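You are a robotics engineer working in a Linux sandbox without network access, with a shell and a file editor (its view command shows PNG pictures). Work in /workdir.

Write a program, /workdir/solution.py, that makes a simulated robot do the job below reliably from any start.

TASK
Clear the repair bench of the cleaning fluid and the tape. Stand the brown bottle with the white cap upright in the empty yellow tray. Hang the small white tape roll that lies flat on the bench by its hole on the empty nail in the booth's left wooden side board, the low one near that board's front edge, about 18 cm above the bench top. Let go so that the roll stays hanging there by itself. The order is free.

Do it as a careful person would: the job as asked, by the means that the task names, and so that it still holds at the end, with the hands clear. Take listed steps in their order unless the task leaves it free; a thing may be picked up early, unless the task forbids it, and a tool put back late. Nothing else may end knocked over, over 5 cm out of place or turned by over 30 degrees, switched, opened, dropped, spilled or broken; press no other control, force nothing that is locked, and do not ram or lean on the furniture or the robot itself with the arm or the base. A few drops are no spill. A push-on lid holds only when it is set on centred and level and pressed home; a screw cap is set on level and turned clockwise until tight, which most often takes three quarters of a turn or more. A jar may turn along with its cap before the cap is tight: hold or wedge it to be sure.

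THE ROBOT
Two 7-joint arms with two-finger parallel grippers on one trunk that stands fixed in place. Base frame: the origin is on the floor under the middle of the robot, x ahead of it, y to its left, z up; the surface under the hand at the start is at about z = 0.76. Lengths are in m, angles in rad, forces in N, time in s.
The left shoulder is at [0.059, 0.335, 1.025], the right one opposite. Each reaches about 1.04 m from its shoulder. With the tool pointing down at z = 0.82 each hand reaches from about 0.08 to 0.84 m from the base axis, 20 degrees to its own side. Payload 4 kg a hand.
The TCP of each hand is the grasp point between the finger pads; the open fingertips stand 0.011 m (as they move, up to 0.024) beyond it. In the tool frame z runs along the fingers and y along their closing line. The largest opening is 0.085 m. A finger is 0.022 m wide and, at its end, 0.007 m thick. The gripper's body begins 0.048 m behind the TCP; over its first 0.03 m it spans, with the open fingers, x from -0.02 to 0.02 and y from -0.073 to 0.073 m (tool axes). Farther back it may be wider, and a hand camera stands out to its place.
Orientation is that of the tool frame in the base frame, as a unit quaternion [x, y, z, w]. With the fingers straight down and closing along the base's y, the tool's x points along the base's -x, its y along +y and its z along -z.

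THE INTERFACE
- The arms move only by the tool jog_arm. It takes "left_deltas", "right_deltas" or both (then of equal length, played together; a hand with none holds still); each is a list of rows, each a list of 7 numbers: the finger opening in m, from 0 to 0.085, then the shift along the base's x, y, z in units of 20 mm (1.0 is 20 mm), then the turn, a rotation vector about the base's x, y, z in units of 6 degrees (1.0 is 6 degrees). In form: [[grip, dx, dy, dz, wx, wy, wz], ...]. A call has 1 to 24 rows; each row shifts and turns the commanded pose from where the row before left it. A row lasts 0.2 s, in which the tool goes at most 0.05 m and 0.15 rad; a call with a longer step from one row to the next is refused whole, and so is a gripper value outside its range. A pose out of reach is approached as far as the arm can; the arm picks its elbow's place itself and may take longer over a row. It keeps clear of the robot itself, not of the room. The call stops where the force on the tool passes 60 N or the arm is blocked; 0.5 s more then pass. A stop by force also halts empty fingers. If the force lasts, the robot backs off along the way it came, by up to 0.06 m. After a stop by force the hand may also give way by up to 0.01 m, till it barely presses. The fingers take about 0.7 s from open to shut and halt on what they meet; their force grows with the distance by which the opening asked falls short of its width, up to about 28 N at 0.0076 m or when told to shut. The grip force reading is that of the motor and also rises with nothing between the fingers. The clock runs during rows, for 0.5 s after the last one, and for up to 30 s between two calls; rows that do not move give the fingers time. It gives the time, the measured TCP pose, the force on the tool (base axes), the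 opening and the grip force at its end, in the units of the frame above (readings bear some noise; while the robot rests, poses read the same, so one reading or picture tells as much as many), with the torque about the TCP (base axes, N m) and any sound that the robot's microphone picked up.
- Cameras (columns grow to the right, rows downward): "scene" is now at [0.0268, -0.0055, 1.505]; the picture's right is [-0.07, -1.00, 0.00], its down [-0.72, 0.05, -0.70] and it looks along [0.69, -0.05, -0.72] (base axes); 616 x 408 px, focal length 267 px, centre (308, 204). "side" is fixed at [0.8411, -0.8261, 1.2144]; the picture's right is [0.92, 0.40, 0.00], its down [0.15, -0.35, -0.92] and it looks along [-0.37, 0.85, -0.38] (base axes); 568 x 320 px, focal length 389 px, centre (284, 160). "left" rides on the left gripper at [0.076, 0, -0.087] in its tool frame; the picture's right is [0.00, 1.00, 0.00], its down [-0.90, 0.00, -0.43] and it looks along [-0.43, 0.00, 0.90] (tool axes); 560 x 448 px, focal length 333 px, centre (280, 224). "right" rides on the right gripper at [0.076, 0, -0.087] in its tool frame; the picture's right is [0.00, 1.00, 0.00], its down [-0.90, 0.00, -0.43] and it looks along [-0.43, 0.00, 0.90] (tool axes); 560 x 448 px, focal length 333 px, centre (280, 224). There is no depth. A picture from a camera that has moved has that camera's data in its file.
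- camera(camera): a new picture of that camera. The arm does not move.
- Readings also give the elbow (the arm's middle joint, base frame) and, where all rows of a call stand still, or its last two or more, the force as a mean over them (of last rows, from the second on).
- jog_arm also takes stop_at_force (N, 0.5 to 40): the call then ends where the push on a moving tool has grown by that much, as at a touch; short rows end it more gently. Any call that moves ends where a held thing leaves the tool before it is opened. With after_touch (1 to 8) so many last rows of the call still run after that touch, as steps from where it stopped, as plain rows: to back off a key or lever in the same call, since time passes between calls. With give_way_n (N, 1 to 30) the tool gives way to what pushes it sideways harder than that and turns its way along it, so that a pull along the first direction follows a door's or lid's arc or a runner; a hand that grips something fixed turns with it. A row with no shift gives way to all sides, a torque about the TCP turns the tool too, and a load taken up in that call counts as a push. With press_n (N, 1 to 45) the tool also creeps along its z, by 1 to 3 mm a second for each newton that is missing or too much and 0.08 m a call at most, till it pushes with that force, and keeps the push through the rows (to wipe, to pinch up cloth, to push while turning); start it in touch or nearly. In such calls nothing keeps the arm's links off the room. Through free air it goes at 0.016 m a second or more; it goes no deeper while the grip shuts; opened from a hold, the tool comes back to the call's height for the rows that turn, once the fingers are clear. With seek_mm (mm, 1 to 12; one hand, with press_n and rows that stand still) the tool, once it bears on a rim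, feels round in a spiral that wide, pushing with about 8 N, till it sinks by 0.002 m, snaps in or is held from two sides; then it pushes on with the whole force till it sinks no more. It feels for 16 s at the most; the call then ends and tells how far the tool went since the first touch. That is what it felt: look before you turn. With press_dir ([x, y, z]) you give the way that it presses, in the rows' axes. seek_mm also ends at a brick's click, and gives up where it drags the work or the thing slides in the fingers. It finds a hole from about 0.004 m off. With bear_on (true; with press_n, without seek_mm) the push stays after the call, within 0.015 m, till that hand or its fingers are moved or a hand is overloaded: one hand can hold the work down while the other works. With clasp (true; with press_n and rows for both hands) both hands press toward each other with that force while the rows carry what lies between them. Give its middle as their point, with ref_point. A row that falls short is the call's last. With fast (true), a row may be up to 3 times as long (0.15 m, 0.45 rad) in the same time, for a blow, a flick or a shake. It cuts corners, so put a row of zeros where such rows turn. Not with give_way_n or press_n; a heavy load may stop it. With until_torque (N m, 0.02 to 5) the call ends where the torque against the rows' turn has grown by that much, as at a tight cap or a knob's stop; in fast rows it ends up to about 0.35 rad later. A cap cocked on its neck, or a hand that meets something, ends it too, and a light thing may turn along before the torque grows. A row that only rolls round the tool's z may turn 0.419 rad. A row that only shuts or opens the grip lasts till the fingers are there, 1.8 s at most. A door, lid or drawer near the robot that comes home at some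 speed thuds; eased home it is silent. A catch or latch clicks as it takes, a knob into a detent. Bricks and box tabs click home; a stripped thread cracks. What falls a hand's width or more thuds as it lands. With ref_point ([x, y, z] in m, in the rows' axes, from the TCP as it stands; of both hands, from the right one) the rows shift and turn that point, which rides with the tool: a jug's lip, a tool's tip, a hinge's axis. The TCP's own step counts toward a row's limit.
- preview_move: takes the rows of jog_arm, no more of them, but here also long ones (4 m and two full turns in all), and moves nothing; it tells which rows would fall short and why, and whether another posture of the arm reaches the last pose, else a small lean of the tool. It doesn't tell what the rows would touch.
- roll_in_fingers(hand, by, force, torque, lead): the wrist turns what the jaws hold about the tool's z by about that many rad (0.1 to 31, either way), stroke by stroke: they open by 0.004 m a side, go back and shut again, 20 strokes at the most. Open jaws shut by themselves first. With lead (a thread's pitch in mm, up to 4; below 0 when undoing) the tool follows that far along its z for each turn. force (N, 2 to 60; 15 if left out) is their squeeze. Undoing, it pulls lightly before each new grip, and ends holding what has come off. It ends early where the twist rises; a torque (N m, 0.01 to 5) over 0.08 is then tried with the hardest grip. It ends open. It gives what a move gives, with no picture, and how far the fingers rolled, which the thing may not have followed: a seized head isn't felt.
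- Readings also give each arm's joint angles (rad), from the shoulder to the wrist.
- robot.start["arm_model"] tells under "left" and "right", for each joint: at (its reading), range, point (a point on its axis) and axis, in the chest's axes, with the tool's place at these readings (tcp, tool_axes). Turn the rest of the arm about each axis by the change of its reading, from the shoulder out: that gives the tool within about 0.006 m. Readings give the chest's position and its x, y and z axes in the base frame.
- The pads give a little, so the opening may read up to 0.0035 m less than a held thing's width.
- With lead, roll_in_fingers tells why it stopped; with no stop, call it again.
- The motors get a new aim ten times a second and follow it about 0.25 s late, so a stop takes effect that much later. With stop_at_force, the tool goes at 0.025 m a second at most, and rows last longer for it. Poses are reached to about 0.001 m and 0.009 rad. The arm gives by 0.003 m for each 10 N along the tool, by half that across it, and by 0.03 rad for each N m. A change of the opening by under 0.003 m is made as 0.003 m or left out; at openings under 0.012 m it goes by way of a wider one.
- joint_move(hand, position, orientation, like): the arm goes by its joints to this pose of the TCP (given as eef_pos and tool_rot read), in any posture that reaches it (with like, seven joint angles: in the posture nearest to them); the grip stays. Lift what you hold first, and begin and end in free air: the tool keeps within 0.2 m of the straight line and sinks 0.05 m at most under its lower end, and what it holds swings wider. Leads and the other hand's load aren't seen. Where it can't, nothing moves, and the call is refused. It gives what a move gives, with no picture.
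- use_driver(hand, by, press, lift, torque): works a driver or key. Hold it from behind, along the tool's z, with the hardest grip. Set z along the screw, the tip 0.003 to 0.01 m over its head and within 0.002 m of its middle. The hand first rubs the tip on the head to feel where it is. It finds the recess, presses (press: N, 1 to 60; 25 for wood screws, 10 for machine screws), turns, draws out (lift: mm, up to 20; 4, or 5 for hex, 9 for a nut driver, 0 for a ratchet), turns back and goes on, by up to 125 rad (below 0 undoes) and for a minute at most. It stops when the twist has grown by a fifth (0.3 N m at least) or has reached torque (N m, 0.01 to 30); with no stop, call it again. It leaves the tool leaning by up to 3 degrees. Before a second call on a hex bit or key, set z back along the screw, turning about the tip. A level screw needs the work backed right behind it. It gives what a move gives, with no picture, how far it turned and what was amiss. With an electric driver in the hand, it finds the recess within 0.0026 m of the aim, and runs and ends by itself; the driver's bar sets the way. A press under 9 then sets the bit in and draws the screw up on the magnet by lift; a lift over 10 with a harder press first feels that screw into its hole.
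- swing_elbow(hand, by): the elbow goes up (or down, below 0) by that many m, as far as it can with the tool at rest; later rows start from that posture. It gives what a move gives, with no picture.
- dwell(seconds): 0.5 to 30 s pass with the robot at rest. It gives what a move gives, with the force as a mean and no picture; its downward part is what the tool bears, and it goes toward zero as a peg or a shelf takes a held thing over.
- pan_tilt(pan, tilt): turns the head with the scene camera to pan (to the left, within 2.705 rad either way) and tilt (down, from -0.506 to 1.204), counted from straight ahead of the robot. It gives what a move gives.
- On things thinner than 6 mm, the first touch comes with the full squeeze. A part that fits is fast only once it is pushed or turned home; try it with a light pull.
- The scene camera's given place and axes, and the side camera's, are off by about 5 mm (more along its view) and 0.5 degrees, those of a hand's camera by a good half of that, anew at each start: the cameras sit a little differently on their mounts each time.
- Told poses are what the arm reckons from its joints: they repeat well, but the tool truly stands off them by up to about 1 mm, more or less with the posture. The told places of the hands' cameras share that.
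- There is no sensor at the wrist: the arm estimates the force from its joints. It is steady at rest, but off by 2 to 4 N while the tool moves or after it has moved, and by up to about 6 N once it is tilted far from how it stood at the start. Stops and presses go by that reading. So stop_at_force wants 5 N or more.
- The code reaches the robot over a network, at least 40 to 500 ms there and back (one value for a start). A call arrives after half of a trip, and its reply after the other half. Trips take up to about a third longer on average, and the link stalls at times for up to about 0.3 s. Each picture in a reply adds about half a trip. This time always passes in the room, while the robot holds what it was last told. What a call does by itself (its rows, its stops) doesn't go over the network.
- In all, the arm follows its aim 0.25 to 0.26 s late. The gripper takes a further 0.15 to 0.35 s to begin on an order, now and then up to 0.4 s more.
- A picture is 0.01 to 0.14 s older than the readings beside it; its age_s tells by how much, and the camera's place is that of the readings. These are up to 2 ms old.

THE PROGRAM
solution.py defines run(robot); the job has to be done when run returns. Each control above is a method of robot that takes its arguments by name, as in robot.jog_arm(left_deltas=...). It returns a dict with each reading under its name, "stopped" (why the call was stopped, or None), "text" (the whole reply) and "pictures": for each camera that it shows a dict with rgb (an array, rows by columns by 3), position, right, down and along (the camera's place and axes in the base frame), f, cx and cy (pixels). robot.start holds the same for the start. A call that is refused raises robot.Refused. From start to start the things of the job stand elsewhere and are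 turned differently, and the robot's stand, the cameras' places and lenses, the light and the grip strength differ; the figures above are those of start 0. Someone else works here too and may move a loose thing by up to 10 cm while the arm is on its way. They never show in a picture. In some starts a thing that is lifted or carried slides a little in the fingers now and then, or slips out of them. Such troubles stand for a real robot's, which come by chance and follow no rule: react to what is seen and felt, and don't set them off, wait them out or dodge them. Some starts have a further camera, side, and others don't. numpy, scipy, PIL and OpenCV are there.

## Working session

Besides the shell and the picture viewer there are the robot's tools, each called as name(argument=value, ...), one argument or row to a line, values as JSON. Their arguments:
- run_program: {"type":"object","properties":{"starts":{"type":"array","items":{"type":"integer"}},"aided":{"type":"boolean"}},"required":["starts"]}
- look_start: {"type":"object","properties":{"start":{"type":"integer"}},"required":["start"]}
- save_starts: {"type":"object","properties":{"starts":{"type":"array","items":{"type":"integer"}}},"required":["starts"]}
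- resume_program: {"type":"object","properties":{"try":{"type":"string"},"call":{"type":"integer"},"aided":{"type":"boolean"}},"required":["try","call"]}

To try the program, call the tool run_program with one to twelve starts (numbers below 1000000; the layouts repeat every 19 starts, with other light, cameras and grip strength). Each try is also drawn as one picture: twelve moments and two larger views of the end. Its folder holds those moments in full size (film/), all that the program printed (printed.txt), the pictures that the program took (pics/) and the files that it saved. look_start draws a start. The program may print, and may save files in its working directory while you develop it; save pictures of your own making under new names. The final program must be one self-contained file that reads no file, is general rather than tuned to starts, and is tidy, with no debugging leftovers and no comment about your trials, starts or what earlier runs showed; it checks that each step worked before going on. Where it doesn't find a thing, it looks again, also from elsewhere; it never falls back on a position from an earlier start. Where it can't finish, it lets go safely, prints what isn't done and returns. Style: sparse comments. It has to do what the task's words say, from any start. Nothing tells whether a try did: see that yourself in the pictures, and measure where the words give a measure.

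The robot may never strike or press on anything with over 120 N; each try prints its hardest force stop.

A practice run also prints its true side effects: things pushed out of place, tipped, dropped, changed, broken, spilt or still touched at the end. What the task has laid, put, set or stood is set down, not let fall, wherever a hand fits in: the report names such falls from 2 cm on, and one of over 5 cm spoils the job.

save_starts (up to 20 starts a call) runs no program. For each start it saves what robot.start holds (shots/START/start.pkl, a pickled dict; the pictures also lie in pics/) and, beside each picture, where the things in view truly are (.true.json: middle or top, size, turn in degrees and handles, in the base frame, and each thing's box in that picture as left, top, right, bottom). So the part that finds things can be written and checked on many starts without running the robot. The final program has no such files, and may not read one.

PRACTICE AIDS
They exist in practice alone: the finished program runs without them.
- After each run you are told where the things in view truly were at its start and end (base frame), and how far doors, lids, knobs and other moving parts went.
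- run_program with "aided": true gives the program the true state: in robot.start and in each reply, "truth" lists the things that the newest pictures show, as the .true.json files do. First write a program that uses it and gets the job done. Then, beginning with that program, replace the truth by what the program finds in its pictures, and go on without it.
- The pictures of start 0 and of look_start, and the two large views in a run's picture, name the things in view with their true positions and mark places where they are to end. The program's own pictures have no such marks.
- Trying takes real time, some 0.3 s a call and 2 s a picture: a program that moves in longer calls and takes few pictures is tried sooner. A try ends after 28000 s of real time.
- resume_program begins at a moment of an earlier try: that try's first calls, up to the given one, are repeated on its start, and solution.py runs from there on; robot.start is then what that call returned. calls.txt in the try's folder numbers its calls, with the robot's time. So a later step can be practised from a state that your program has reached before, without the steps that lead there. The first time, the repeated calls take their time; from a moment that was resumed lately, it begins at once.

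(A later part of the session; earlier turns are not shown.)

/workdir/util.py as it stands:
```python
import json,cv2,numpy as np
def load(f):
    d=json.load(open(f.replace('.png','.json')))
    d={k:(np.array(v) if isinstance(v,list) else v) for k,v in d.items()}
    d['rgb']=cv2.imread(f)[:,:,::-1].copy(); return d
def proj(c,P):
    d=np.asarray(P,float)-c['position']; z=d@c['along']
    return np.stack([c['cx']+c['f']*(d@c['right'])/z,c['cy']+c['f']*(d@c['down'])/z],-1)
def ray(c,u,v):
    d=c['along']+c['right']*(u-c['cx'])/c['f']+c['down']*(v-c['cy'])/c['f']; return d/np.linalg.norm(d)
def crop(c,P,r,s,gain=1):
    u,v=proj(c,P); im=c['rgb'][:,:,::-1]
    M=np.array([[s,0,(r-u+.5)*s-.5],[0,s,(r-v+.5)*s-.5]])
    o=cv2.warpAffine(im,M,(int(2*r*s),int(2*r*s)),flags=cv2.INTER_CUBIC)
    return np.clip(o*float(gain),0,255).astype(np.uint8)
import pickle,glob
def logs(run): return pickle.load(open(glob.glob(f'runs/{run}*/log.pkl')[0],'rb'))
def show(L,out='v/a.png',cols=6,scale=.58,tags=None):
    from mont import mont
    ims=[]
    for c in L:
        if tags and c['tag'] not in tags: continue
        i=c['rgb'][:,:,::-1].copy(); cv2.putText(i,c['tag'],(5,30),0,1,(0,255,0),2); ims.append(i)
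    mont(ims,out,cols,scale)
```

run_program(
  starts=[1,2,4,5,7,9,10,11,13,17],
  aided=true,
)

```text
start 1: the program ran to its end; ended at 111 s after 80 calls; force stops 0; side effects: none; picture: runs/004_start1/film.png
truly, at the start (base frame, m): solvent bottle middle [0.67, 0.078, 0.818], turned -72.0 degrees; yellow parts tray top [0.717, -0.218, 0.763], turned -177.0 degrees; paper tape roll middle [0.475, 0.0, 0.767], turned -90.0 degrees; paper tape roll nail top [0.691, 0.235, 0.936], turned 0.0 degrees; charging lead middle [0.633, 0.218, 1.067]; charging lead middle [0.634, 0.236, 1.068]; broken headset band middle [0.68, 0.192, 1.064], turned -90.0 degrees; charging lead plug middle [0.631, 0.218, 0.919], turned 0.0 degrees; charging lead plug middle [0.633, 0.236, 0.922], turned 3.0 degrees; string middle [0.649, 0.248, 0.927]; earbud cord middle [0.72, 0.168, 1.117]; earbud middle [0.721, 0.167, 1.019], turned 117.0 degrees; data cable middle [0.6, -0.107, 0.762]; solvent bottle cap middle [0.67, 0.078, 0.869], turned -72.0 degrees; charging lead middle [0.755, 0.178, 1.001]; sim tray middle [0.663, -0.304, 0.761], turned -169.0 degrees
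truly, at the end (base frame, m): solvent bottle middle [0.717, -0.217, 0.822], turned -72.0 degrees; yellow parts tray top [0.717, -0.218, 0.763], turned -177.0 degrees; paper tape roll middle [0.473, 0.008, 0.767], turned -71.0 degrees; paper tape roll nail top [0.691, 0.235, 0.936], turned 0.0 degrees; earbud middle [0.721, 0.167, 1.019], turned 117.0 degrees; broken headset band middle [0.68, 0.192, 1.064], turned -90.0 degrees; charging lead middle [0.755, 0.178, 1.001]; charging lead plug middle [0.631, 0.218, 0.919], turned 0.0 degrees; charging lead plug middle [0.633, 0.236, 0.922], turned 3.0 degrees; charging lead middle [0.779, 0.168, 1.031]; charging lead middle [0.633, 0.218, 1.067]; charging lead middle [0.768, 0.198, 1.004]; string middle [0.649, 0.248, 0.927]; earbud cord middle [0.72, 0.168, 1.117]; charging lead middle [0.634, 0.236, 1.068]; charging lead middle [0.777, 0.21, 1.003]
truly, parts that move: soldering station dial turns from 0 (shut) to 140 (open) degrees: 0 at the start, 0 to 0 on the way, 0 at the end; tweezer leg turns from 0 (shut) to 3 (open) degrees: -0 at the start, -0 to -0 on the way, -0 at the end; display flex connector turns from 0 (shut) to 115 (open) degrees: -0 at the start, -0 to -0 on the way, -0 at the end

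start 2: the program ran to its end; ended at 95 s after 80 calls; force stops 0; side effects: none; picture: runs/004_start2/film.png
truly, at the start (base frame, m): solvent bottle middle [0.917, 0.072, 0.818], turned -90.0 degrees; yellow parts tray top [0.544, -0.207, 0.763], turned 64.0 degrees; paper tape roll middle [0.525, -0.05, 0.767], turned -90.0 degrees; paper tape roll nail top [0.741, 0.185, 0.936], turned 0.0 degrees; charging lead middle [0.684, 0.186, 1.068]; charging lead middle [0.683, 0.168, 1.067]; charging lead plug middle [0.683, 0.186, 0.922], turned 3.0 degrees; charging lead plug middle [0.681, 0.168, 0.919], turned 0.0 degrees; string middle [0.699, 0.198, 0.927]; broken headset band middle [0.73, 0.142, 1.064], turned -90.0 degrees; parts tray middle [0.544, -0.207, 0.77], turned 64.0 degrees; earbud cord middle [0.77, 0.118, 1.117]; earbud middle [0.771, 0.117, 1.019], turned 117.0 degrees; charging lead middle [0.805, 0.128, 1.001]; charging lead middle [0.823, 0.187, 0.993]; charging lead middle [0.818, 0.148, 1.004]
truly, at the end (base frame, m): solvent bottle middle [0.545, -0.209, 0.822], turned -90.0 degrees; yellow parts tray top [0.544, -0.207, 0.763], turned 64.0 degrees; paper tape roll middle [0.523, -0.047, 0.767], turned -66.0 degrees; paper tape roll nail top [0.741, 0.185, 0.936], turned 0.0 degrees; earbud middle [0.771, 0.117, 1.019], turned 117.0 degrees; broken headset band middle [0.73, 0.142, 1.064], turned -90.0 degrees; charging lead middle [0.805, 0.128, 1.001]; charging lead plug middle [0.681, 0.168, 0.919], turned 0.0 degrees; charging lead plug middle [0.683, 0.186, 0.922], turned 3.0 degrees; charging lead middle [0.829, 0.118, 1.031]; charging lead middle [0.683, 0.168, 1.067]; charging lead middle [0.818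, 0.148, 1.004]; string middle [0.699, 0.198, 0.927]; earbud cord middle [0.77, 0.118, 1.117]; charging lead middle [0.684, 0.186, 1.068]; charging lead middle [0.827, 0.16, 1.003]
truly, parts that move: soldering station dial turns from 0 (shut) to 140 (open) degrees: 0 at the start, 0 to 0 on the way, 0 at the end; tweezer leg turns from 0 (shut) to 3 (open) degrees: -0 at the start, -0 to -0 on the way, -0 at the end; battery flex connector turns from 0 (shut) to 115 (open) degrees: -0 at the start, -0 to -0 on the way, -0 at the end; display flex connector turns from 0 (shut) to 115 (open) degrees: -0 at the start, -0 to -0 on the way, -0 at the end

start 4: the program ran to its end; ended at 92 s after 80 calls; force stops 0; side effects: none; picture: runs/004_start4/film.png
truly, at the start (base frame, m): solvent bottle middle [0.68, 0.094, 0.818], turned -19.0 degrees; yellow parts tray top [0.519, -0.056, 0.763], turned -171.0 degrees; paper tape roll middle [0.475, 0.05, 0.767], turned -90.0 degrees; paper tape roll nail top [0.691, 0.285, 0.936], turned 0.0 degrees; charging lead middle [0.633, 0.268, 1.067]; charging lead middle [0.634, 0.286, 1.068]; parts tray middle [0.519, -0.056, 0.77], turned -171.0 degrees; broken headset band middle [0.68, 0.242, 1.064], turned -90.0 degrees; charging lead plug middle [0.631, 0.268, 0.919], turned 0.0 degrees; data cable middle [0.6, -0.057, 0.762]; charging lead plug middle [0.633, 0.286, 0.922], turned 3.0 degrees; earbud cord middle [0.72, 0.218, 1.117]; string middle [0.649, 0.298, 0.927]; solvent bottle cap middle [0.68, 0.094, 0.869], turned -19.0 degrees; earbud middle [0.721, 0.217, 1.019], turned 117.0 degrees; charging lead middle [0.755, 0.229, 1.001]
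truly, at the end (base frame, m): solvent bottle middle [0.519, -0.056, 0.822], turned -19.0 degrees; yellow parts tray top [0.519, -0.056, 0.763], turned -171.0 degrees; paper tape roll middle [0.692, 0.286, 0.923], turned -1.0 degrees; paper tape roll nail top [0.691, 0.285, 0.936], turned 0.0 degrees; earbud middle [0.721, 0.217, 1.019], turned 117.0 degrees; broken headset band middle [0.68, 0.242, 1.064], turned -90.0 degrees; charging lead middle [0.755, 0.229, 1.001]; charging lead plug middle [0.631, 0.268, 0.919], turned 0.0 degrees; charging lead plug middle [0.633, 0.286, 0.922], turned 3.0 degrees; charging lead middle [0.633, 0.268, 1.067]; charging lead middle [0.768, 0.248, 1.004]; charging lead middle [0.779, 0.219, 1.031]; string middle [0.649, 0.298, 0.927]; charging lead middle [0.634, 0.286, 1.068]; charging lead middle [0.777, 0.26, 1.003]; earbud cord middle [0.72, 0.218, 1.117]
truly, parts that move: tweezer leg turns from 0 (shut) to 3 (open) degrees: -0 at the start, -0 to -0 on the way, -0 at the end; soldering station dial turns from 0 (shut) to 140 (open) degrees: 0 at the start, 0 to 0 on the way, 0 at the end; display flex connector turns from 0 (shut) to 115 (open) degrees: -0 at the start, -0 to -0 on the way, -0 at the end; battery flex connector turns from 0 (shut) to 115 (open) degrees: -0 at the start, -0 to -0 on the way, -0 at the end

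start 5: the program ran to its end; ended at 96 s after 80 calls; force stops 0; side effects: solvent bottle tipped; parts tray was pushed out of place; picture: runs/004_start5/film.png
truly, at the start (base frame, m): solvent bottle middle [0.741, -0.01, 0.818], turned 161.0 degrees; yellow parts tray top [0.767, -0.268, 0.763], turned -177.0 degrees; paper tape roll middle [0.525, -0.05, 0.767], turned -90.0 degrees; paper tape roll nail top [0.741, 0.185, 0.936], turned 0.0 degrees; charging lead middle [0.684, 0.186, 1.068]; charging lead middle [0.683, 0.168, 1.067]; broken headset band middle [0.73, 0.142, 1.064], turned -90.0 degrees; charging lead plug middle [0.683, 0.186, 0.922], turned 3.0 degrees; charging lead plug middle [0.681, 0.168, 0.919], turned 0.0 degrees; string middle [0.699, 0.198, 0.927]; earbud cord middle [0.77, 0.118, 1.117]; earbud middle [0.771, 0.117, 1.019], turned 117.0 degrees; data cable middle [0.65, -0.157, 0.762]; charging lead middle [0.805, 0.128, 1.001]; solvent bottle cap middle [0.741, -0.01, 0.869], turned 161.0 degrees; charging lead middle [0.818, 0.148, 1.004]
truly, at the end (base frame, m): solvent bottle middle [0.809, -0.301, 0.793], turned 117.0 degrees; yellow parts tray top [0.822, -0.28, 0.763], turned -161.0 degrees; paper tape roll middle [0.741, 0.185, 0.923], turned 0.0 degrees; paper tape roll nail top [0.741, 0.185, 0.936], turned 0.0 degrees; earbud middle [0.771, 0.117, 1.019], turned 117.0 degrees; broken headset band middle [0.73, 0.142, 1.064], turned -90.0 degrees; charging lead plug middle [0.681, 0.168, 0.919], turned 0.0 degrees; charging lead middle [0.805, 0.128, 1.001]; charging lead plug middle [0.683, 0.186, 0.922], turned 3.0 degrees; charging lead middle [0.683, 0.168, 1.067]; string middle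 [0.699, 0.198, 0.927]; charging lead middle [0.818, 0.148, 1.004]; charging lead middle [0.829, 0.118, 1.031]; charging lead middle [0.684, 0.186, 1.068]; charging lead middle [0.827, 0.16, 1.003]; earbud cord middle [0.77, 0.118, 1.117]
truly, parts that move: tweezer leg turns from 0 (shut) to 3 (open) degrees: -0 at the start, -0 to -0 on the way, -0 at the end; display flex connector turns from 0 (shut) to 115 (open) degrees: -0 at the start, -0 to -0 on the way, -0 at the end; battery flex connector turns from 0 (shut) to 115 (open) degrees: -0 at the start, -0 to -0 on the way, -0 at the end; soldering station dial turns from 0 (shut) to 140 (open) degrees: 0 at the start, 0 to 0 on the way, 0 at the end; spray button slides from 0 (shut) to 6 (open) mm: -0 at the start, -0 to -0 on the way, -0 at the end

start 7: the program ran to its end; ended at 82 s after 80 calls; force stops 0; side effects: none; picture: runs/004_start7/film.png
truly, at the start (base frame, m): solvent bottle middle [0.711, -0.024, 0.818], turned 36.0 degrees; yellow parts tray top [0.524, -0.303, 0.763], turned -54.0 degrees; paper tape roll middle [0.475, -0.05, 0.767], turned -90.0 degrees; paper tape roll nail top [0.691, 0.185, 0.936], turned 0.0 degrees; charging lead middle [0.633, 0.168, 1.067]; charging lead middle [0.634, 0.186, 1.068]; broken headset band middle [0.68, 0.142, 1.064], turned -90.0 degrees; charging lead plug middle [0.631, 0.168, 0.919], turned 0.0 degrees; charging lead plug middle [0.633, 0.186, 0.922], turned 3.0 degrees; earbud cord middle [0.72, 0.118, 1.117]; parts tray middle [0.524, -0.303, 0.77], turned -54.0 degrees; string middle [0.649, 0.198, 0.927]; earbud middle [0.721, 0.117, 1.019], turned 117.0 degrees; data cable middle [0.6, -0.157, 0.762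]; charging lead middle [0.755, 0.128, 1.001]; charging lead middle [0.768, 0.148, 1.004]
truly, at the end (base frame, m): solvent bottle middle [0.524, -0.303, 0.822], turned 36.0 degrees; yellow parts tray top [0.524, -0.303, 0.763], turned -54.0 degrees; paper tape roll middle [0.692, 0.185, 0.923], turned 180.0 degrees; paper tape roll nail top [0.691, 0.185, 0.936], turned 0.0 degrees; earbud middle [0.721, 0.117, 1.019], turned 117.0 degrees; broken headset band middle [0.68, 0.142, 1.064], turned -90.0 degrees; charging lead plug middle [0.631, 0.168, 0.919], turned 0.0 degrees; charging lead middle [0.755, 0.128, 1.001]; charging lead plug middle [0.633, 0.186, 0.922], turned 3.0 degrees; charging lead middle [0.633, 0.168, 1.067]; charging lead middle [0.768, 0.148, 1.004]; charging lead middle [0.779, 0.118, 1.031]; string middle [0.649, 0.198, 0.927]; charging lead middle [0.634, 0.186, 1.068]; charging lead middle [0.777, 0.16, 1.003]; earbud cord middle [0.72, 0.118, 1.117]
truly, parts that move: soldering station dial turns from 0 (shut) to 140 (open) degrees: 0 at the start, 0 to 0 on the way, 0 at the end; tweezer leg turns from 0 (shut) to 3 (open) degrees: -0 at the start, -0 to -0 on the way, -0 at the end; display flex connector turns from 0 (shut) to 115 (open) degrees: -0 at the start, -0 to -0 on the way, -0 at the end; battery flex connector turns from 0 (shut) to 115 (open) degrees: -0 at the start, -0 to -0 on the way, -0 at the end

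start 9: the program ran to its end; ended at 121 s after 80 calls; force stops 0; side effects: solvent bottle tipped; part strip was pushed out of place; screwdriver green was pushed out of place; phone was pushed out of place; pry spatula was pushed out of place; parts tray was pushed out of place; picture: runs/004_start9/film.png
truly, at the start (base frame, m): solvent bottle middle [0.767, 0.122, 0.818], turned -90.0 degrees; yellow parts tray top [0.575, -0.116, 0.763], turned -89.0 degrees; paper tape roll middle [0.375, 0.0, 0.767], turned -90.0 degrees; paper tape roll nail top [0.591, 0.235, 0.936], turned 0.0 degrees; charging lead middle [0.534, 0.236, 1.068]; charging lead middle [0.533, 0.218, 1.067]; broken headset band middle [0.58, 0.192, 1.064], turned -90.0 degrees; charging lead plug middle [0.533, 0.236, 0.922], turned 3.0 degrees; earbud cord middle [0.62, 0.168, 1.117]; charging lead plug middle [0.531, 0.218, 0.919], turned 0.0 degrees; earbud middle [0.621, 0.167, 1.019], turned 117.0 degrees; charging lead middle [0.673, 0.237, 0.993]; charging lead middle [0.655, 0.178, 1.001]; charging lead middle [0.677, 0.225, 1.001]; charging lead middle [0.668, 0.198, 1.004]; charging lead middle [0.677, 0.21, 1.003]
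truly, at the end (base frame, m): solvent bottle middle [0.474, -0.179, 0.802], turned -73.0 degrees; yellow parts tray top [0.427, -0.187, 0.763], turned -78.0 degrees; paper tape roll middle [0.591, 0.235, 0.923], turned 180.0 degrees; paper tape roll nail top [0.591, 0.235, 0.936], turned 0.0 degrees; earbud middle [0.621, 0.167, 1.019], turned 117.0 degrees; broken headset band middle [0.58, 0.192, 1.064], turned -90.0 degrees; charging lead plug middle [0.531, 0.218, 0.919], turned 0.0 degrees; charging lead middle [0.655, 0.178, 1.001]; charging lead plug middle [0.533, 0.236, 0.922], turned 3.0 degrees; charging lead middle [0.533, 0.218, 1.067]; string middle [0.549, 0.248, 0.927]; charging lead middle [0.668, 0.198, 1.004]; charging lead middle [0.679, 0.168, 1.031]; charging lead middle [0.534, 0.236, 1.068]; charging lead middle [0.677, 0.21, 1.003]; earbud cord middle [0.62, 0.168, 1.117]
truly, parts that move: tweezer leg turns from 0 (shut) to 3 (open) degrees: -0 at the start, -0 to -0 on the way, -0 at the end; soldering station dial turns from 0 (shut) to 140 (open) degrees: 0 at the start, 0 to 0 on the way, 0 at the end; battery flex connector turns from 0 (shut) to 115 (open) degrees: -0 at the start, -0 to -0 on the way, -0 at the end; display flex connector turns from 0 (shut) to 115 (open) degrees: -0 at the start, -0 to -0 on the way, -0 at the end

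start 10: the program ran to its end; ended at 80 s after 80 calls; force stops 0; side effects: tweezers black was pushed out of place; phone was pushed out of place; shield lid was pushed out of place; picture: runs/004_start10/film.png
truly, at the start (base frame, m): solvent bottle middle [0.867, 0.172, 0.818], turned -90.0 degrees; yellow parts tray top [0.529, -0.207, 0.763], turned -64.0 degrees; paper tape roll middle [0.475, 0.05, 0.767], turned -90.0 degrees; paper tape roll nail top [0.691, 0.285, 0.936], turned 0.0 degrees; charging lead middle [0.633, 0.268, 1.067]; charging lead middle [0.634, 0.286, 1.068]; broken headset band middle [0.68, 0.242, 1.064], turned -90.0 degrees; charging lead plug middle [0.633, 0.286, 0.922], turned 3.0 degrees; charging lead plug middle [0.631, 0.268, 0.919], turned 0.0 degrees; string middle [0.649, 0.298, 0.927]; earbud cord middle [0.72, 0.218, 1.117]; earbud middle [0.721, 0.217, 1.019], turned 117.0 degrees; parts tray middle [0.529, -0.207, 0.77], turned -64.0 degrees; charging lead middle [0.755, 0.228, 1.001]; data cable middle [0.6, -0.057, 0.762]; charging lead middle [0.768, 0.248, 1.004]
truly, at the end (base frame, m): solvent bottle middle [0.814, 0.117, 0.818], turned -93.0 degrees; yellow parts tray top [0.529, -0.207, 0.763], turned -64.0 degrees; paper tape roll middle [0.509, 0.127, 0.767], turned -98.0 degrees; paper tape roll nail top [0.691, 0.285, 0.936], turned 0.0 degrees; earbud middle [0.721, 0.217, 1.019], turned 117.0 degrees; broken headset band middle [0.68, 0.242, 1.064], turned -90.0 degrees; charging lead middle [0.755, 0.228, 1.001]; charging lead plug middle [0.631, 0.268, 0.919], turned 0.0 degrees; charging lead plug middle [0.633, 0.286, 0.922], turned 3.0 degrees; charging lead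 middle [0.779, 0.218, 1.031]; charging lead middle [0.633, 0.268, 1.067]; charging lead middle [0.768, 0.248, 1.004]; string middle [0.649, 0.298, 0.927]; earbud cord middle [0.72, 0.218, 1.117]; charging lead middle [0.634, 0.286, 1.068]; charging lead middle [0.777, 0.26, 1.003]
truly, parts that move: tweezer leg turns from 0 (shut) to 3 (open) degrees: -0 at the start, -0 to -0 on the way, -0 at the end; soldering station dial turns from 0 (shut) to 140 (open) degrees: 0 at the start, 0 to 0 on the way, 0 at the end; battery flex connector turns from 0 (shut) to 115 (open) degrees: -0 at the start, -0 to -0 on the way, -0 at the end; display flex connector turns from 0 (shut) to 115 (open) degrees: -0 at the start, -0 to -0 on the way, -0 at the end

start 11: the program ran to its end; ended at 82 s after 80 calls; force stops 0; side effects: solvent bottle tipped; blue pouch was pushed out of place; parts tray was pushed out of place; part strip was pushed out of place; picture: runs/004_start11/film.png
truly, at the start (base frame, m): solvent bottle middle [0.701, 0.027, 0.818], turned -140.0 degrees; yellow parts tray top [0.717, -0.268, 0.763], turned -177.0 degrees; paper tape roll middle [0.475, -0.05, 0.767], turned -90.0 degrees; paper tape roll nail top [0.691, 0.185, 0.936], turned 0.0 degrees; charging lead middle [0.633, 0.168, 1.067]; charging lead middle [0.634, 0.186, 1.068]; broken headset band middle [0.68, 0.142, 1.064], turned -90.0 degrees; charging lead plug middle [0.633, 0.186, 0.922], turned 3.0 degrees; charging lead plug middle [0.631, 0.168, 0.919], turned 0.0 degrees; earbud cord middle [0.72, 0.118, 1.117]; string middle [0.649, 0.198, 0.927]; earbud middle [0.721, 0.117, 1.019], turned 117.0 degrees; data cable middle [0.6, -0.157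, 0.762]; charging lead middle [0.755, 0.128, 1.001]; charging lead middle [0.768, 0.148, 1.004]; charging lead middle [0.779, 0.118, 1.031]
truly, at the end (base frame, m): solvent bottle middle [0.745, -0.307, 0.792], turned 118.0 degrees; yellow parts tray top [0.753, -0.3, 0.763], turned -106.0 degrees; paper tape roll middle [0.691, 0.185, 0.923], turned -179.0 degrees; paper tape roll nail top [0.691, 0.185, 0.936], turned 0.0 degrees; earbud middle [0.721, 0.117, 1.019], turned 117.0 degrees; broken headset band middle [0.68, 0.142, 1.064], turned -90.0 degrees; charging lead plug middle [0.631, 0.168, 0.919], turned 0.0 degrees; charging lead middle [0.755, 0.128, 1.001]; charging lead plug middle [0.633, 0.186, 0.922], turned 3.0 degrees; charging lead middle [0.633, 0.168, 1.067]; string middle [0.649, 0.198, 0.927]; charging lead middle [0.768, 0.148, 1.004]; charging lead middle [0.779, 0.118, 1.031]; charging lead middle [0.634, 0.186, 1.068]; charging lead middle [0.777, 0.16, 1.003]; earbud cord middle [0.72, 0.118, 1.117]
truly, parts that move: tweezer leg turns from 0 (shut) to 3 (open) degrees: -0 at the start, -0 to -0 on the way, -0 at the end; display flex connector turns from 0 (shut) to 115 (open) degrees: -0 at the start, -0 to -0 on the way, -0 at the end; soldering station dial turns from 0 (shut) to 140 (open) degrees: 0 at the start, 0 to 0 on the way, -0 at the end

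start 13: the program ran to its end; ended at 81 s after 80 calls; force stops 0; side effects: none; picture: runs/004_start13/film.png
truly, at the start (base frame, m): solvent bottle middle [0.668, 0.088, 0.818], turned -11.0 degrees; yellow parts tray top [0.521, -0.207, 0.763], turned -38.0 degrees; paper tape roll middle [0.475, 0.0, 0.767], turned -90.0 degrees; paper tape roll nail top [0.691, 0.235, 0.936], turned 0.0 degrees; charging lead middle [0.633, 0.218, 1.067]; charging lead middle [0.634, 0.236, 1.068]; broken headset band middle [0.68, 0.192, 1.064], turned -90.0 degrees; charging lead plug middle [0.631, 0.218, 0.919], turned 0.0 degrees; charging lead plug middle [0.633, 0.236, 0.922], turned 3.0 degrees; string middle [0.649, 0.248, 0.927]; earbud cord middle [0.72, 0.168, 1.117]; earbud middle [0.721, 0.167, 1.019], turned 117.0 degrees; solvent bottle cap middle [0.668, 0.088, 0.869], turned -11.0 degrees; charging lead middle [0.755, 0.178, 1.001]; parts tray middle [0.521, -0.207, 0.77], turned -38.0 degrees; charging lead middle [0.768, 0.198, 1.004]
truly, at the end (base frame, m): solvent bottle middle [0.52, -0.209, 0.822], turned -1.0 degrees; yellow parts tray top [0.521, -0.207, 0.763], turned -38.0 degrees; paper tape roll middle [0.692, 0.234, 0.923], turned -180.0 degrees; paper tape roll nail top [0.691, 0.235, 0.936], turned 0.0 degrees; earbud middle [0.721, 0.167, 1.019], turned 117.0 degrees; broken headset band middle [0.68, 0.192, 1.064], turned -90.0 degrees; charging lead plug middle [0.631, 0.218, 0.919], turned 0.0 degrees; charging lead middle [0.755, 0.178, 1.001]; charging lead plug middle [0.633, 0.236, 0.922], turned 3.0 degrees; charging lead middle [0.633, 0.218, 1.067]; string middle [0.649, 0.248, 0.927]; charging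 lead middle [0.768, 0.198, 1.004]; charging lead middle [0.779, 0.168, 1.031]; charging lead middle [0.634, 0.236, 1.068]; charging lead middle [0.777, 0.21, 1.003]; earbud cord middle [0.72, 0.168, 1.117]
truly, parts that move: tweezer leg turns from 0 (shut) to 3 (open) degrees: -0 at the start, -0 to -0 on the way, -0 at the end; soldering station dial turns from 0 (shut) to 140 (open) degrees: 0 at the start, 0 to 0 on the way, 0 at the end; display flex connector turns from 0 (shut) to 115 (open) degrees: -0 at the start, -0 to -0 on the way, -0 at the end

start 17: the program ran to its end; ended at 93 s after 80 calls; force stops 0; side effects: none; picture: runs/004_start17/film.png
truly, at the start (base frame, m): solvent bottle middle [0.676, 0.015, 0.818], turned 161.0 degrees; yellow parts tray top [0.667, -0.218, 0.763], turned -177.0 degrees; paper tape roll middle [0.425, 0.0, 0.767], turned -90.0 degrees; paper tape roll nail top [0.641, 0.235, 0.936], turned 0.0 degrees; charging lead middle [0.583, 0.218, 1.067]; charging lead middle [0.584, 0.236, 1.068]; broken headset band middle [0.63, 0.192, 1.064], turned -90.0 degrees; earbud cord middle [0.67, 0.168, 1.117]; charging lead plug middle [0.583, 0.236, 0.922], turned 3.0 degrees; charging lead plug middle [0.581, 0.218, 0.919], turned 0.0 degrees; string middle [0.599, 0.248, 0.927]; earbud middle [0.671, 0.167, 1.019], turned 117.0 degrees; data cable middle [0.55, -0.107, 0.762]; solvent bottle cap middle [0.676, 0.015, 0.869], turned 161.0 degrees; charging lead middle [0.705, 0.179, 1.001]; charging lead middle [0.718, 0.198, 1.004]
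truly, at the end (base frame, m): solvent bottle middle [0.667, -0.219, 0.822], turned 161.0 degrees; yellow parts tray top [0.667, -0.218, 0.763], turned -177.0 degrees; paper tape roll middle [0.642, 0.235, 0.923], turned -2.0 degrees; paper tape roll nail top [0.641, 0.235, 0.936], turned 0.0 degrees; earbud middle [0.671, 0.167, 1.019], turned 117.0 degrees; broken headset band middle [0.63, 0.192, 1.064], turned -90.0 degrees; charging lead plug middle [0.581, 0.218, 0.919], turned 0.0 degrees; charging lead middle [0.705, 0.179, 1.001]; charging lead plug middle [0.583, 0.236, 0.922], turned 3.0 degrees; charging lead middle [0.583, 0.218, 1.067]; string middle [0.599, 0.248, 0.927]; charging lead middle [0.718, 0.198, 1.004]; charging lead middle [0.729, 0.169, 1.031]; charging lead middle [0.584, 0.236, 1.068]; charging lead middle [0.727, 0.21, 1.003]; earbud cord middle [0.67, 0.168, 1.117]
truly, parts that move: tweezer leg turns from 0 (shut) to 3 (open) degrees: -0 at the start, -0 to -0 on the way, -0 at the end; soldering station dial turns from 0 (shut) to 140 (open) degrees: 0 at the start, 0 to 0 on the way, 0 at the end; display flex connector turns from 0 (shut) to 115 (open) degrees: -0 at the start, -0 to -0 on the way, -0 at the end; battery flex connector turns from 0 (shut) to 115 (open) degrees: -0 at the start, -0 to -0 on the way, -0 at the end
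```

```bash
cd /workdir; for s in 5 9 10 11; do echo "== $s"; sed -n 8,34p runs/004_start$s/trace.txt | sed -e 's/ q .* F / F /' | cut -c1-130; done
```

```text
== 5
pitch 50
r 22.6 [ 0.6862 -0.1245  0.9465] e0.6 a0.4 F [-3.2, 0.5, 0.5] w 0.0852 0.0 
r 24.3 [ 0.6567 -0.0958  0.9149] e1.6 a0.3 F [-1.9, 0.6, 1.0] w 0.0852 0.0 
r 26.5 [ 0.7066 -0.0444  0.8834] e0.4 a0.5 F [-2.7, -0.1, 1.1] w 0.0751 0.0 
r 28.6 [ 0.7065 -0.043   0.8842] e1.4 a0.2 F [-2.1, 0.2, 0.8] w 0.0751 0.1 
r 30.3 [ 0.7382 -0.0122  0.829 ] e1.0 a0.3 F [-3.1, 0.3, 2.4] w 0.0751 0.1 
r 32.7 [ 0.7387 -0.0123  0.8294] e0.0 a0.0 F [-2.8, 1.2, 0.7] w 0.0473 22.8 
   moved solvent bottle [ 0.739 -0.004  0.818] 1 151.0
STOP stopped in row 4 (right hand): the held thing left the tool; the commanded pose is now the measured one
r 34.7 [ 0.7383 -0.0124  0.8902] e0.9 a0.3 F [-2.4, 0.0, -0.2] w 0.0367 1.0 
   moved solvent bottle [ 0.74  -0.005  0.819] 3 151.0
   moved solvent bottle [ 0.657 -0.09   0.819] 3 152.0
r 36.9 [ 0.654  -0.097   0.8901] e0.7 a0.2 F [-0.6, 1.1, 1.4] w 0.0292 23.1 
   moved solvent bottle [ 0.718 -0.312  0.82 ] 3 152.0
   moved yellow parts tray [ 0.797 -0.288  0.763] None -169.0
r 39.8 [ 0.7151 -0.3195  0.8909] e1.5 a0.2 F [-3.7, 2.5, 0.5] w 0.0292 23.7 
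   moved solvent bottle [ 0.768 -0.309  0.816] 46 133.0
   moved yellow parts tray [ 0.822 -0.281  0.763] None -163.0
r 42.2 [ 0.7955 -0.2909  0.8686] e1.6 a0.3 F [-3.2, 1.9, 2.7] w 0.0299 22.4 
   moved solvent bottle [ 0.788 -0.307  0.821] 56 132.0
r 43.8 [ 0.8187 -0.2836  0.8666] e1.3 a0.4 F [-5.0, 0.5, 1.1] w 0.0299 22.5 
   moved solvent bottle [ 0.788 -0.307  0.818] 62 131.0
STOP stopped in row 7 (right hand): the force on the tool changed by as much as was asked; the commanded pose now lies on the row'
r 46.0 [ 0.8199 -0.2806  0.8584] e31.1 a0.6 F [-1.4, 2.9, 2.4] w 0.0296 22.9 
   moved solvent bottle [ 0.809 -0.301  0.793] 105 117.0
   moved yellow parts tray [ 0.822 -0.28   0.763] None -161.0
r 47.9 [ 0.8192 -0.2831  0.8596] e0.0 a0.0 F [-2.3, 0.5, 0.1] w 0.0751 0.0 
== 9
pitch 50
r 25.6 [0.712  0.0064 0.9461] e0.8 a0.1 F [-0.1, -2.2, -0.7] w 0.0853 0.1 
r 28.1 [0.6812 0.037  0.9161] e1.0 a0.5 F [1.0, -0.8, -1.5] w 0.0853 0.0 
r 30.9 [0.7333 0.0886 0.8832] e0.8 a0.5 F [0.9, 0.1, -0.9] w 0.0751 0.1 
r 32.9 [0.7335 0.0878 0.8833] e0.6 a0.5 F [-0.9, 1.8, -0.5] w 0.0751 0.0 
r 34.9 [0.7638 0.1195 0.8298] e1.0 a0.3 F [-0.3, -0.9, -1.2] w 0.0751 0.0 
r 37.9 [0.7636 0.1196 0.8293] e0.0 a0.0 F [0.0, -0.3, -2.1] w 0.0459 29.5 
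   moved solvent bottle [0.769 0.126 0.818] 0 -89.0
STOP stopped in row 4 (right hand): the held thing left the tool; the commanded pose is now the measured one
r 40.4 [0.7634 0.1199 0.8904] e1.2 a0.3 F [0.3, -0.6, 1.5] w 0.0289 12.4 
   moved solvent bottle [0.685 0.041 0.818] 1 -89.0
   moved yellow parts tray [ 0.57  -0.117  0.763] None -88.0
r 43.5 [0.679  0.0347 0.8906] e1.3 a0.2 F [1.5, 2.4, -0.3] w 0.0289 29.9 
   moved solvent bottle [ 0.522 -0.163  0.819] 1 -89.0
   moved yellow parts tray [ 0.459 -0.18   0.763] None -79.0
r 47.1 [ 0.5163 -0.1694  0.8913] e1.4 a0.1 F [0.9, 0.6, -2.4] w 0.0289 29.6 
   moved solvent bottle [ 0.485 -0.171  0.821] 20 -87.0
   moved yellow parts tray [ 0.436 -0.185  0.763] None -78.0
r 50.3 [ 0.46   -0.1814  0.8859] e19.1 a2.3 F [-4.9, -3.3, 35.8] w 0.0303 29.5 
   moved solvent bottle [ 0.466 -0.177  0.817] 40 -89.0
   moved yellow parts tray [ 0.428 -0.187  0.763] None -78.0
r 52.4 [ 0.4272 -0.1923  0.867 ] e7.3 a1.0 F [-15.5, -11.6, 40.9] w 0.0326 30.0 
   moved solvent bottle [ 0.468 -0.175  0.817] 42 -89.0
STOP stopped in row 3 (right hand): the force on the tool changed by as much as was asked; the commanded pose now lies on the row'
r 53.9 [ 0.4283 -0.1926  0.8656] e38.9 a1.2 F [0.4, -0.2, 1.3] w 0.0326 29.6 
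   moved solvent bottle [ 0.474 -0.179  0.802] 68 -73.0
r 56.6 [ 0.4282 -0.1927  0.8656] e0.0 a0.0 F [1.3, 0.4, -0.1] w 0.0755 0.1 
== 10
pitch 40
r 17.9 [0.8123 0.0576 0.9457] e0.6 a0.3 F [2.3, -0.4, -1.2] w 0.0852 0.1 
r 19.5 [0.7821 0.0863 0.9161] e0.9 a0.4 F [2.8, 0.3, -0.5] w 0.0852 0.0 
r 20.6 [0.8256 0.1322 0.874 ] e1.2 a0.6 F [2.8, -0.6, -1.3] w 0.0752 0.1 
r 21.5 [0.8264 0.1309 0.8742] e0.5 a0.4 F [2.2, -0.2, -0.5] w 0.0752 0.2 
r 23.6 [0.8651 0.1697 0.8292] e0.9 a0.4 F [3.9, -0.4, -1.4] w 0.0752 0.0 
r 25.6 [0.865  0.1697 0.8289] e0.0 a0.0 F [3.8, 0.0, -1.5] w 0.046 24.7 
   moved solvent bottle [0.879 0.181 0.818] 0 -93.0
STOP stopped in row 5 (right hand): the held thing left the tool; the commanded pose is now the measured one
r 27.2 [0.864  0.1692 0.8868] e2.4 a0.2 F [2.7, 0.2, -1.5] w 0.0356 0.0 
   moved solvent bottle [0.814 0.117 0.818] 0 -93.0
STOP stopped in row 5 (right hand): the held thing left the tool; the commanded pose is now the measured one
r 29.2 [0.7799 0.0843 0.8891] e0.6 a0.2 F [2.6, 1.2, -1.5] w 0.0 20.2 
r 33.1 [ 0.4775 -0.2588  0.8925] e0.6 a0.2 F [3.3, 0.3, -1.8] w 0.0 20.5 
r 34.9 [ 0.5267 -0.2077  0.8661] e1.8 a0.2 F [2.6, 1.4, -1.2] w 0.0 21.1 
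r 35.8 [ 0.5273 -0.2095  0.8674] e0.6 a0.1 F [2.1, 1.2, -1.7] w 0.0 19.9 
r 40.6 [ 0.5276 -0.2097  0.8273] e0.8 a0.2 F [3.0, 0.9, -0.4] w 0.0 20.4 
r 42.3 [ 0.5276 -0.2097  0.8275] e0.0 a0.0 F [3.0, 0.8, -0.5] w 0.0756 0.0 
r 43.9 [ 0.4842 -0.2534  0.8791] e0.4 a0.5 F [2.2, -0.2, -0.9] w 0.0756 0.0 
r 45.2 [ 0.4842 -0.2532  0.9791] e0.3 a0.3 F [2.6, 0.5, -1.8] w 0.0756 0.0 
r 47.8 [0.6412 0.0656 1.0192] e1.0 a0.3 F [2.9, 0.1, -0.5] w 0.0756 0.0 
r 49.4 [0.6604 0.1845 0.9658] e0.8 a0.1 F [2.4, 0.6, -0.9] w 0.0756 0.0 
r 50.8 [0.6907 0.2048 0.9668] e0.9 a0.4 F [2.1, -0.1, -0.4] w 0.0756 0.1 
r 51.9 [0.7066 0.2054 0.9665] e0.9 a0.5 F [1.0, 0.0, 0.5] w 0.0756 0.1 
r 53.9 [0.6906 0.1952 0.9557] e0.5 a0.5 F [1.3, 0.1, 0.8] w 0.0756 0.1 
r 55.7 [0.6404 0.0847 1.0004] e0.8 a0.3 F [2.9, 0.3, -0.8] w 0.0756 0.0 
r 57.7 [0.4761 0.0488 0.9668] e1.6 a0.4 F [-1.0, 1.4, -1.3] w 0.0556 0.1 
== 11
pitch 50
r 18.4 [ 0.6458 -0.0883  0.9456] e0.7 a0.5 F [-0.5, 1.6, 1.1] w 0.0853 0.2 
r 19.8 [ 0.6159 -0.0576  0.9162] e0.4 a0.3 F [0.1, 0.9, 1.5] w 0.0853 0.1 
r 21.6 [ 0.667  -0.0084  0.8838] e1.4 a0.4 F [-1.5, 2.4, -0.1] w 0.0753 0.0 
r 22.4 [ 0.6666 -0.0072  0.8831] e0.5 a0.7 F [-0.4, 1.5, -0.4] w 0.0753 0.0 
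r 24.7 [0.6989 0.0269 0.8292] e2.3 a0.2 F [-0.3, 1.2, 0.7] w 0.0753 0.0 
   moved solvent bottle [0.698 0.03  0.818] 0 -140.0
r 26.5 [0.6991 0.0261 0.8295] e0.0 a0.0 F [-0.2, 1.4, 0.2] w 0.0473 23.8 
   moved solvent bottle [0.7   0.033 0.818] 0 -150.0
STOP stopped in row 4 (right hand): the held thing left the tool; the commanded pose is now the measured one
r 28.3 [0.6993 0.027  0.8892] e1.0 a0.3 F [-0.4, 1.4, 1.1] w 0.0367 0.0 
   moved solvent bottle [ 0.617 -0.053  0.819] 0 -149.0
r 30.1 [ 0.614  -0.0596  0.8897] e0.9 a0.3 F [1.4, 1.1, -0.2] w 0.0289 23.4 
   moved solvent bottle [ 0.668 -0.311  0.821] 1 -150.0
   moved yellow parts tray [ 0.748 -0.294  0.763] None -116.0
r 32.5 [ 0.665  -0.3183  0.8918] e0.9 a0.6 F [-1.6, 2.5, -0.7] w 0.0289 24.0 
   moved solvent bottle [ 0.713 -0.309  0.819] 51 173.0
   moved yellow parts tray [ 0.756 -0.302  0.763] None -106.0
r 34.3 [ 0.7445 -0.2949  0.8686] e1.3 a0.4 F [-2.0, 2.5, 0.3] w 0.0316 23.5 
   moved solvent bottle [ 0.72  -0.32   0.823] 58 163.0
r 35.2 [ 0.7541 -0.3023  0.867 ] e0.8 a0.1 F [-2.8, 4.5, 0.8] w 0.0313 23.5 
   moved solvent bottle [ 0.718 -0.32   0.814] 69 148.0
   moved yellow parts tray [ 0.753 -0.301  0.763] None -104.0
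STOP stopped in row 13 (right hand): the force on the tool changed by as much as was asked; the commanded pose now lies on the row
r 38.3 [ 0.7559 -0.2993  0.8486] e21.5 a0.5 F [-1.2, 1.2, -0.4] w 0.0313 23.4 
   moved solvent bottle [ 0.745 -0.307  0.792] 103 118.0
r 39.8 [ 0.756  -0.2988  0.8483] e0.0 a0.0 F [-1.3, 2.2, 0.8] w 0.0756 0.0 
```

```bash
cd /workdir; for s in 1 2 10; do echo "== $s"; grep -A9 -m1 "w 0.055" runs/004_start$s/trace.txt | tail -7| sed -e 's/ q .* F / F /' | cut -c1-130; done; for s in 1 2 4 7 13 17; do echo "== $s"; sed -n 13,19p runs/004_start$s/trace.txt | sed -e 's/ q .* F / F /' | cut -c1-130; done; grep -c STOP runs/004*/trace.txt; sed -n 22,30p runs/004_start9/calls.txt | cut -c1-250
```

```text
== 1
r 83.6 [0.475  0.0086 0.7882] e0.4 a0.2 F [-1.6, -0.6, -0.4] w 0.0558 0.0 
r 86.4 [0.4752 0.0085 0.7886] e0.0 a0.0 F [-1.2, -0.5, 0.3] w 0.032 33.1 
   moved paper tape roll [0.475 0.    0.807] 0 -90.0
r 88.4 [0.4751 0.0086 0.8286] e0.1 a0.0 F [-0.5, -0.2, -0.8] w 0.032 32.7 
   moved paper tape roll [0.473 0.008 0.767] 0 -71.0
STOP stopped in row 5 (right hand): the held thing left the tool; the commanded pose is now the measured one
r 90.9 [0.4753 0.0082 0.9886] e0.3 a0.3 F [0.4, -0.3, -0.9] w 0.0 27.3 
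== 2
r 72.9 [ 0.5251 -0.0418  0.7882] e0.1 a0.2 F [0.0, -0.4, 2.4] w 0.0556 0.0 
r 75.2 [ 0.525  -0.041   0.7888] e0.0 a0.0 F [-0.6, -0.7, 1.4] w 0.032 24.8 
   moved paper tape roll [ 0.525 -0.05   0.807] 0 -90.0
r 76.8 [ 0.5246 -0.0416  0.8285] e0.8 a0.0 F [-2.5, -0.5, 0.4] w 0.032 25.1 
   moved paper tape roll [ 0.523 -0.047  0.767] 0 -66.0
STOP stopped in row 4 (right hand): the held thing left the tool; the commanded pose is now the measured one
r 78.6 [ 0.5253 -0.042   0.9417] e47.1 a2.8 F [0.0, 1.5, 1.4] w 0.0 18.3 
== 10
r 60.1 [0.4749 0.0579 0.8185] e0.4 a0.2 F [-1.3, 0.0, -1.0] w 0.0556 0.1 
   moved paper tape roll [0.509 0.127 0.767] 0 -98.0
r 61.5 [0.475  0.058  0.7874] e0.9 a0.3 F [-0.5, 1.1, -0.4] w 0.0556 0.1 
r 63.4 [0.4751 0.058  0.7879] e0.0 a0.0 F [-0.4, 1.0, -0.6] w 0.0 19.9 
r 64.7 [0.4751 0.0585 0.8282] e0.6 a0.2 F [-1.7, -0.1, -0.2] w 0.0 20.2 
r 66.3 [0.4753 0.0582 0.9874] e0.6 a0.3 F [-0.5, 2.1, -0.8] w 0.0 20.1 
r 68.5 [0.6113 0.1074 0.9999] e0.7 a0.2 F [3.3, -1.2, 0.2] w 0.0 20.5 
== 1
r 32.9 [0.6685 0.0753 0.8298] e0.9 a0.2 F [-0.9, -1.5, -0.9] w 0.0753 0.2 
r 35.7 [0.6675 0.0759 0.8301] e0.0 a0.0 F [-1.1, -3.0, 0.2] w 0.0472 32.6 
   moved solvent bottle [0.67  0.079 0.878] 0 -72.0
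r 37.9 [0.668  0.076  0.8896] e0.7 a0.2 F [-1.7, -2.0, -0.9] w 0.0472 32.1 
   moved solvent bottle [ 0.585 -0.006  0.879] 0 -71.0
r 40.5 [ 0.5824 -0.0092  0.8903] e0.4 a0.3 F [0.3, -1.6, -1.8] w 0.0472 32.1 
   moved solvent bottle [ 0.668 -0.267  0.881] 0 -71.0
== 2
r 28.1 [0.9142 0.0691 0.8287] e0.2 a0.2 F [-1.5, 1.6, -0.7] w 0.0752 0.0 
r 30.4 [0.914  0.0688 0.8287] e0.0 a0.0 F [-0.5, 0.9, -1.5] w 0.046 24.2 
   moved solvent bottle [0.917 0.072 0.878] 0 -89.0
r 32.4 [0.9137 0.0687 0.8885] e0.4 a0.3 F [0.4, 1.0, -2.1] w 0.046 24.6 
   moved solvent bottle [ 0.832 -0.014  0.877] 0 -90.0
r 34.6 [ 0.8293 -0.0166  0.8879] e1.0 a0.3 F [1.8, 0.8, -0.6] w 0.046 25.1 
   moved solvent bottle [ 0.494 -0.258  0.881] 0 -90.0
== 4
r 26.2 [0.6775 0.0926 0.8287] e1.4 a0.2 F [0.9, 0.2, 0.1] w 0.0751 0.1 
r 28.4 [0.6773 0.0915 0.8292] e0.0 a0.0 F [1.4, 0.5, -0.3] w 0.0473 29.9 
   moved solvent bottle [0.68  0.094 0.878] 0 -19.0
r 30.2 [0.6767 0.0918 0.889 ] e0.7 a0.3 F [1.5, 1.2, -2.1] w 0.0473 29.7 
   moved solvent bottle [0.595 0.009 0.878] 0 -19.0
r 32.3 [0.5924 0.0061 0.8892] e0.5 a0.2 F [1.7, 1.0, -1.6] w 0.0473 29.6 
   moved solvent bottle [ 0.47  -0.105  0.882] 0 -19.0
== 7
r 24.0 [ 0.7091 -0.0261  0.8296] e0.5 a0.4 F [-0.5, 1.4, -2.4] w 0.0752 0.1 
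r 25.9 [ 0.7091 -0.026   0.8295] e0.0 a0.0 F [-0.8, 1.7, -2.2] w 0.0469 36.4 
   moved solvent bottle [ 0.71  -0.025  0.877] 1 36.0
r 27.4 [ 0.7087 -0.0267  0.8889] e1.0 a0.4 F [-0.7, 0.5, -2.3] w 0.0469 36.7 
   moved solvent bottle [ 0.626 -0.109  0.879] 0 36.0
r 29.2 [ 0.6242 -0.1106  0.8903] e0.8 a0.3 F [-0.6, -0.6, -2.7] w 0.0469 36.2 
   moved solvent bottle [ 0.474 -0.353  0.88 ] 0 36.0
== 13
r 23.6 [0.6654 0.0861 0.8293] e0.7 a0.2 F [0.3, 1.6, -0.5] w 0.0752 0.1 
r 25.6 [0.6656 0.086  0.8296] e0.0 a0.0 F [1.1, 0.7, -0.9] w 0.0471 30.9 
   moved solvent bottle [0.667 0.089 0.878] 0 -11.0
r 27.0 [0.6651 0.0868 0.8897] e0.9 a0.2 F [-0.2, 1.5, -3.0] w 0.0471 30.3 
   moved solvent bottle [0.582 0.002 0.878] 0 -11.0
r 28.7 [ 0.5805 -0.0001  0.8896] e1.3 a0.3 F [1.4, 1.5, -3.6] w 0.0471 30.1 
   moved solvent bottle [ 0.47  -0.257  0.881] 1 -3.0
== 17
r 28.4 [0.6745 0.0129 0.83  ] e0.8 a0.4 F [-2.5, -0.7, -2.1] w 0.0752 0.0 
r 31.4 [0.6743 0.0125 0.8302] e0.0 a0.0 F [-2.9, -0.9, -0.3] w 0.0472 42.0 
   moved solvent bottle [0.675 0.016 0.876] 0 161.0
r 33.4 [0.6728 0.0136 0.8885] e2.5 a0.3 F [-1.3, -1.0, -4.3] w 0.0472 42.4 
   moved solvent bottle [0.676 0.015 0.877] 0 161.0
   moved solvent bottle [ 0.593 -0.071  0.879] 0 162.0
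r 35.5 [ 0.5903 -0.0735  0.8911] e1.7 a0.3 F [-2.4, 0.1, -2.6] w 0.0472 42.2 
runs/004_start1/trace.txt:3
runs/004_start10/trace.txt:3
runs/004_start11/trace.txt:3
runs/004_start13/trace.txt:2
runs/004_start17/trace.txt:2
runs/004_start2/trace.txt:3
runs/004_start4/trace.txt:2
runs/004_start5/trace.txt:3
runs/004_start7/trace.txt:2
runs/004_start9/trace.txt:3
22 34.9 s jog_arm
23 35.4 s camera
24 37.9 s jog_arm
25 38.4 s camera
26 40.4 s jog_arm
27 40.9 s camera
28 43.5 s jog_arm
29 44.0 s camera
30 47.1 s jog_arm
```

```bash
cd /workdir; python3 -c "
from util import *
L=[]
for s in (5,9,10,11):
    L+=[c for c in logs(f'004_start{s}/') if c['tag'] in ('b2','b3','b4','b5')]
show(L,cols=4,scale=.7)"
```

```text
Traceback (most recent call last):
  File "<string>", line 5, in <module>
    L+=[c for c in logs(f'004_start{s}/') if c['tag'] in ('b2','b3','b4','b5')]
                   ~~~~^^^^^^^^^^^^^^^^^^
  File "/workdir/util.py", line 17, in logs
    def logs(run): return pickle.load(open(glob.glob(f'runs/{run}*/log.pkl')[0],'rb'))
                                           ~~~~~~~~~~~~~~~~~~~~~~~~~~~~~~~~~^^^
IndexError: list index out of range
```

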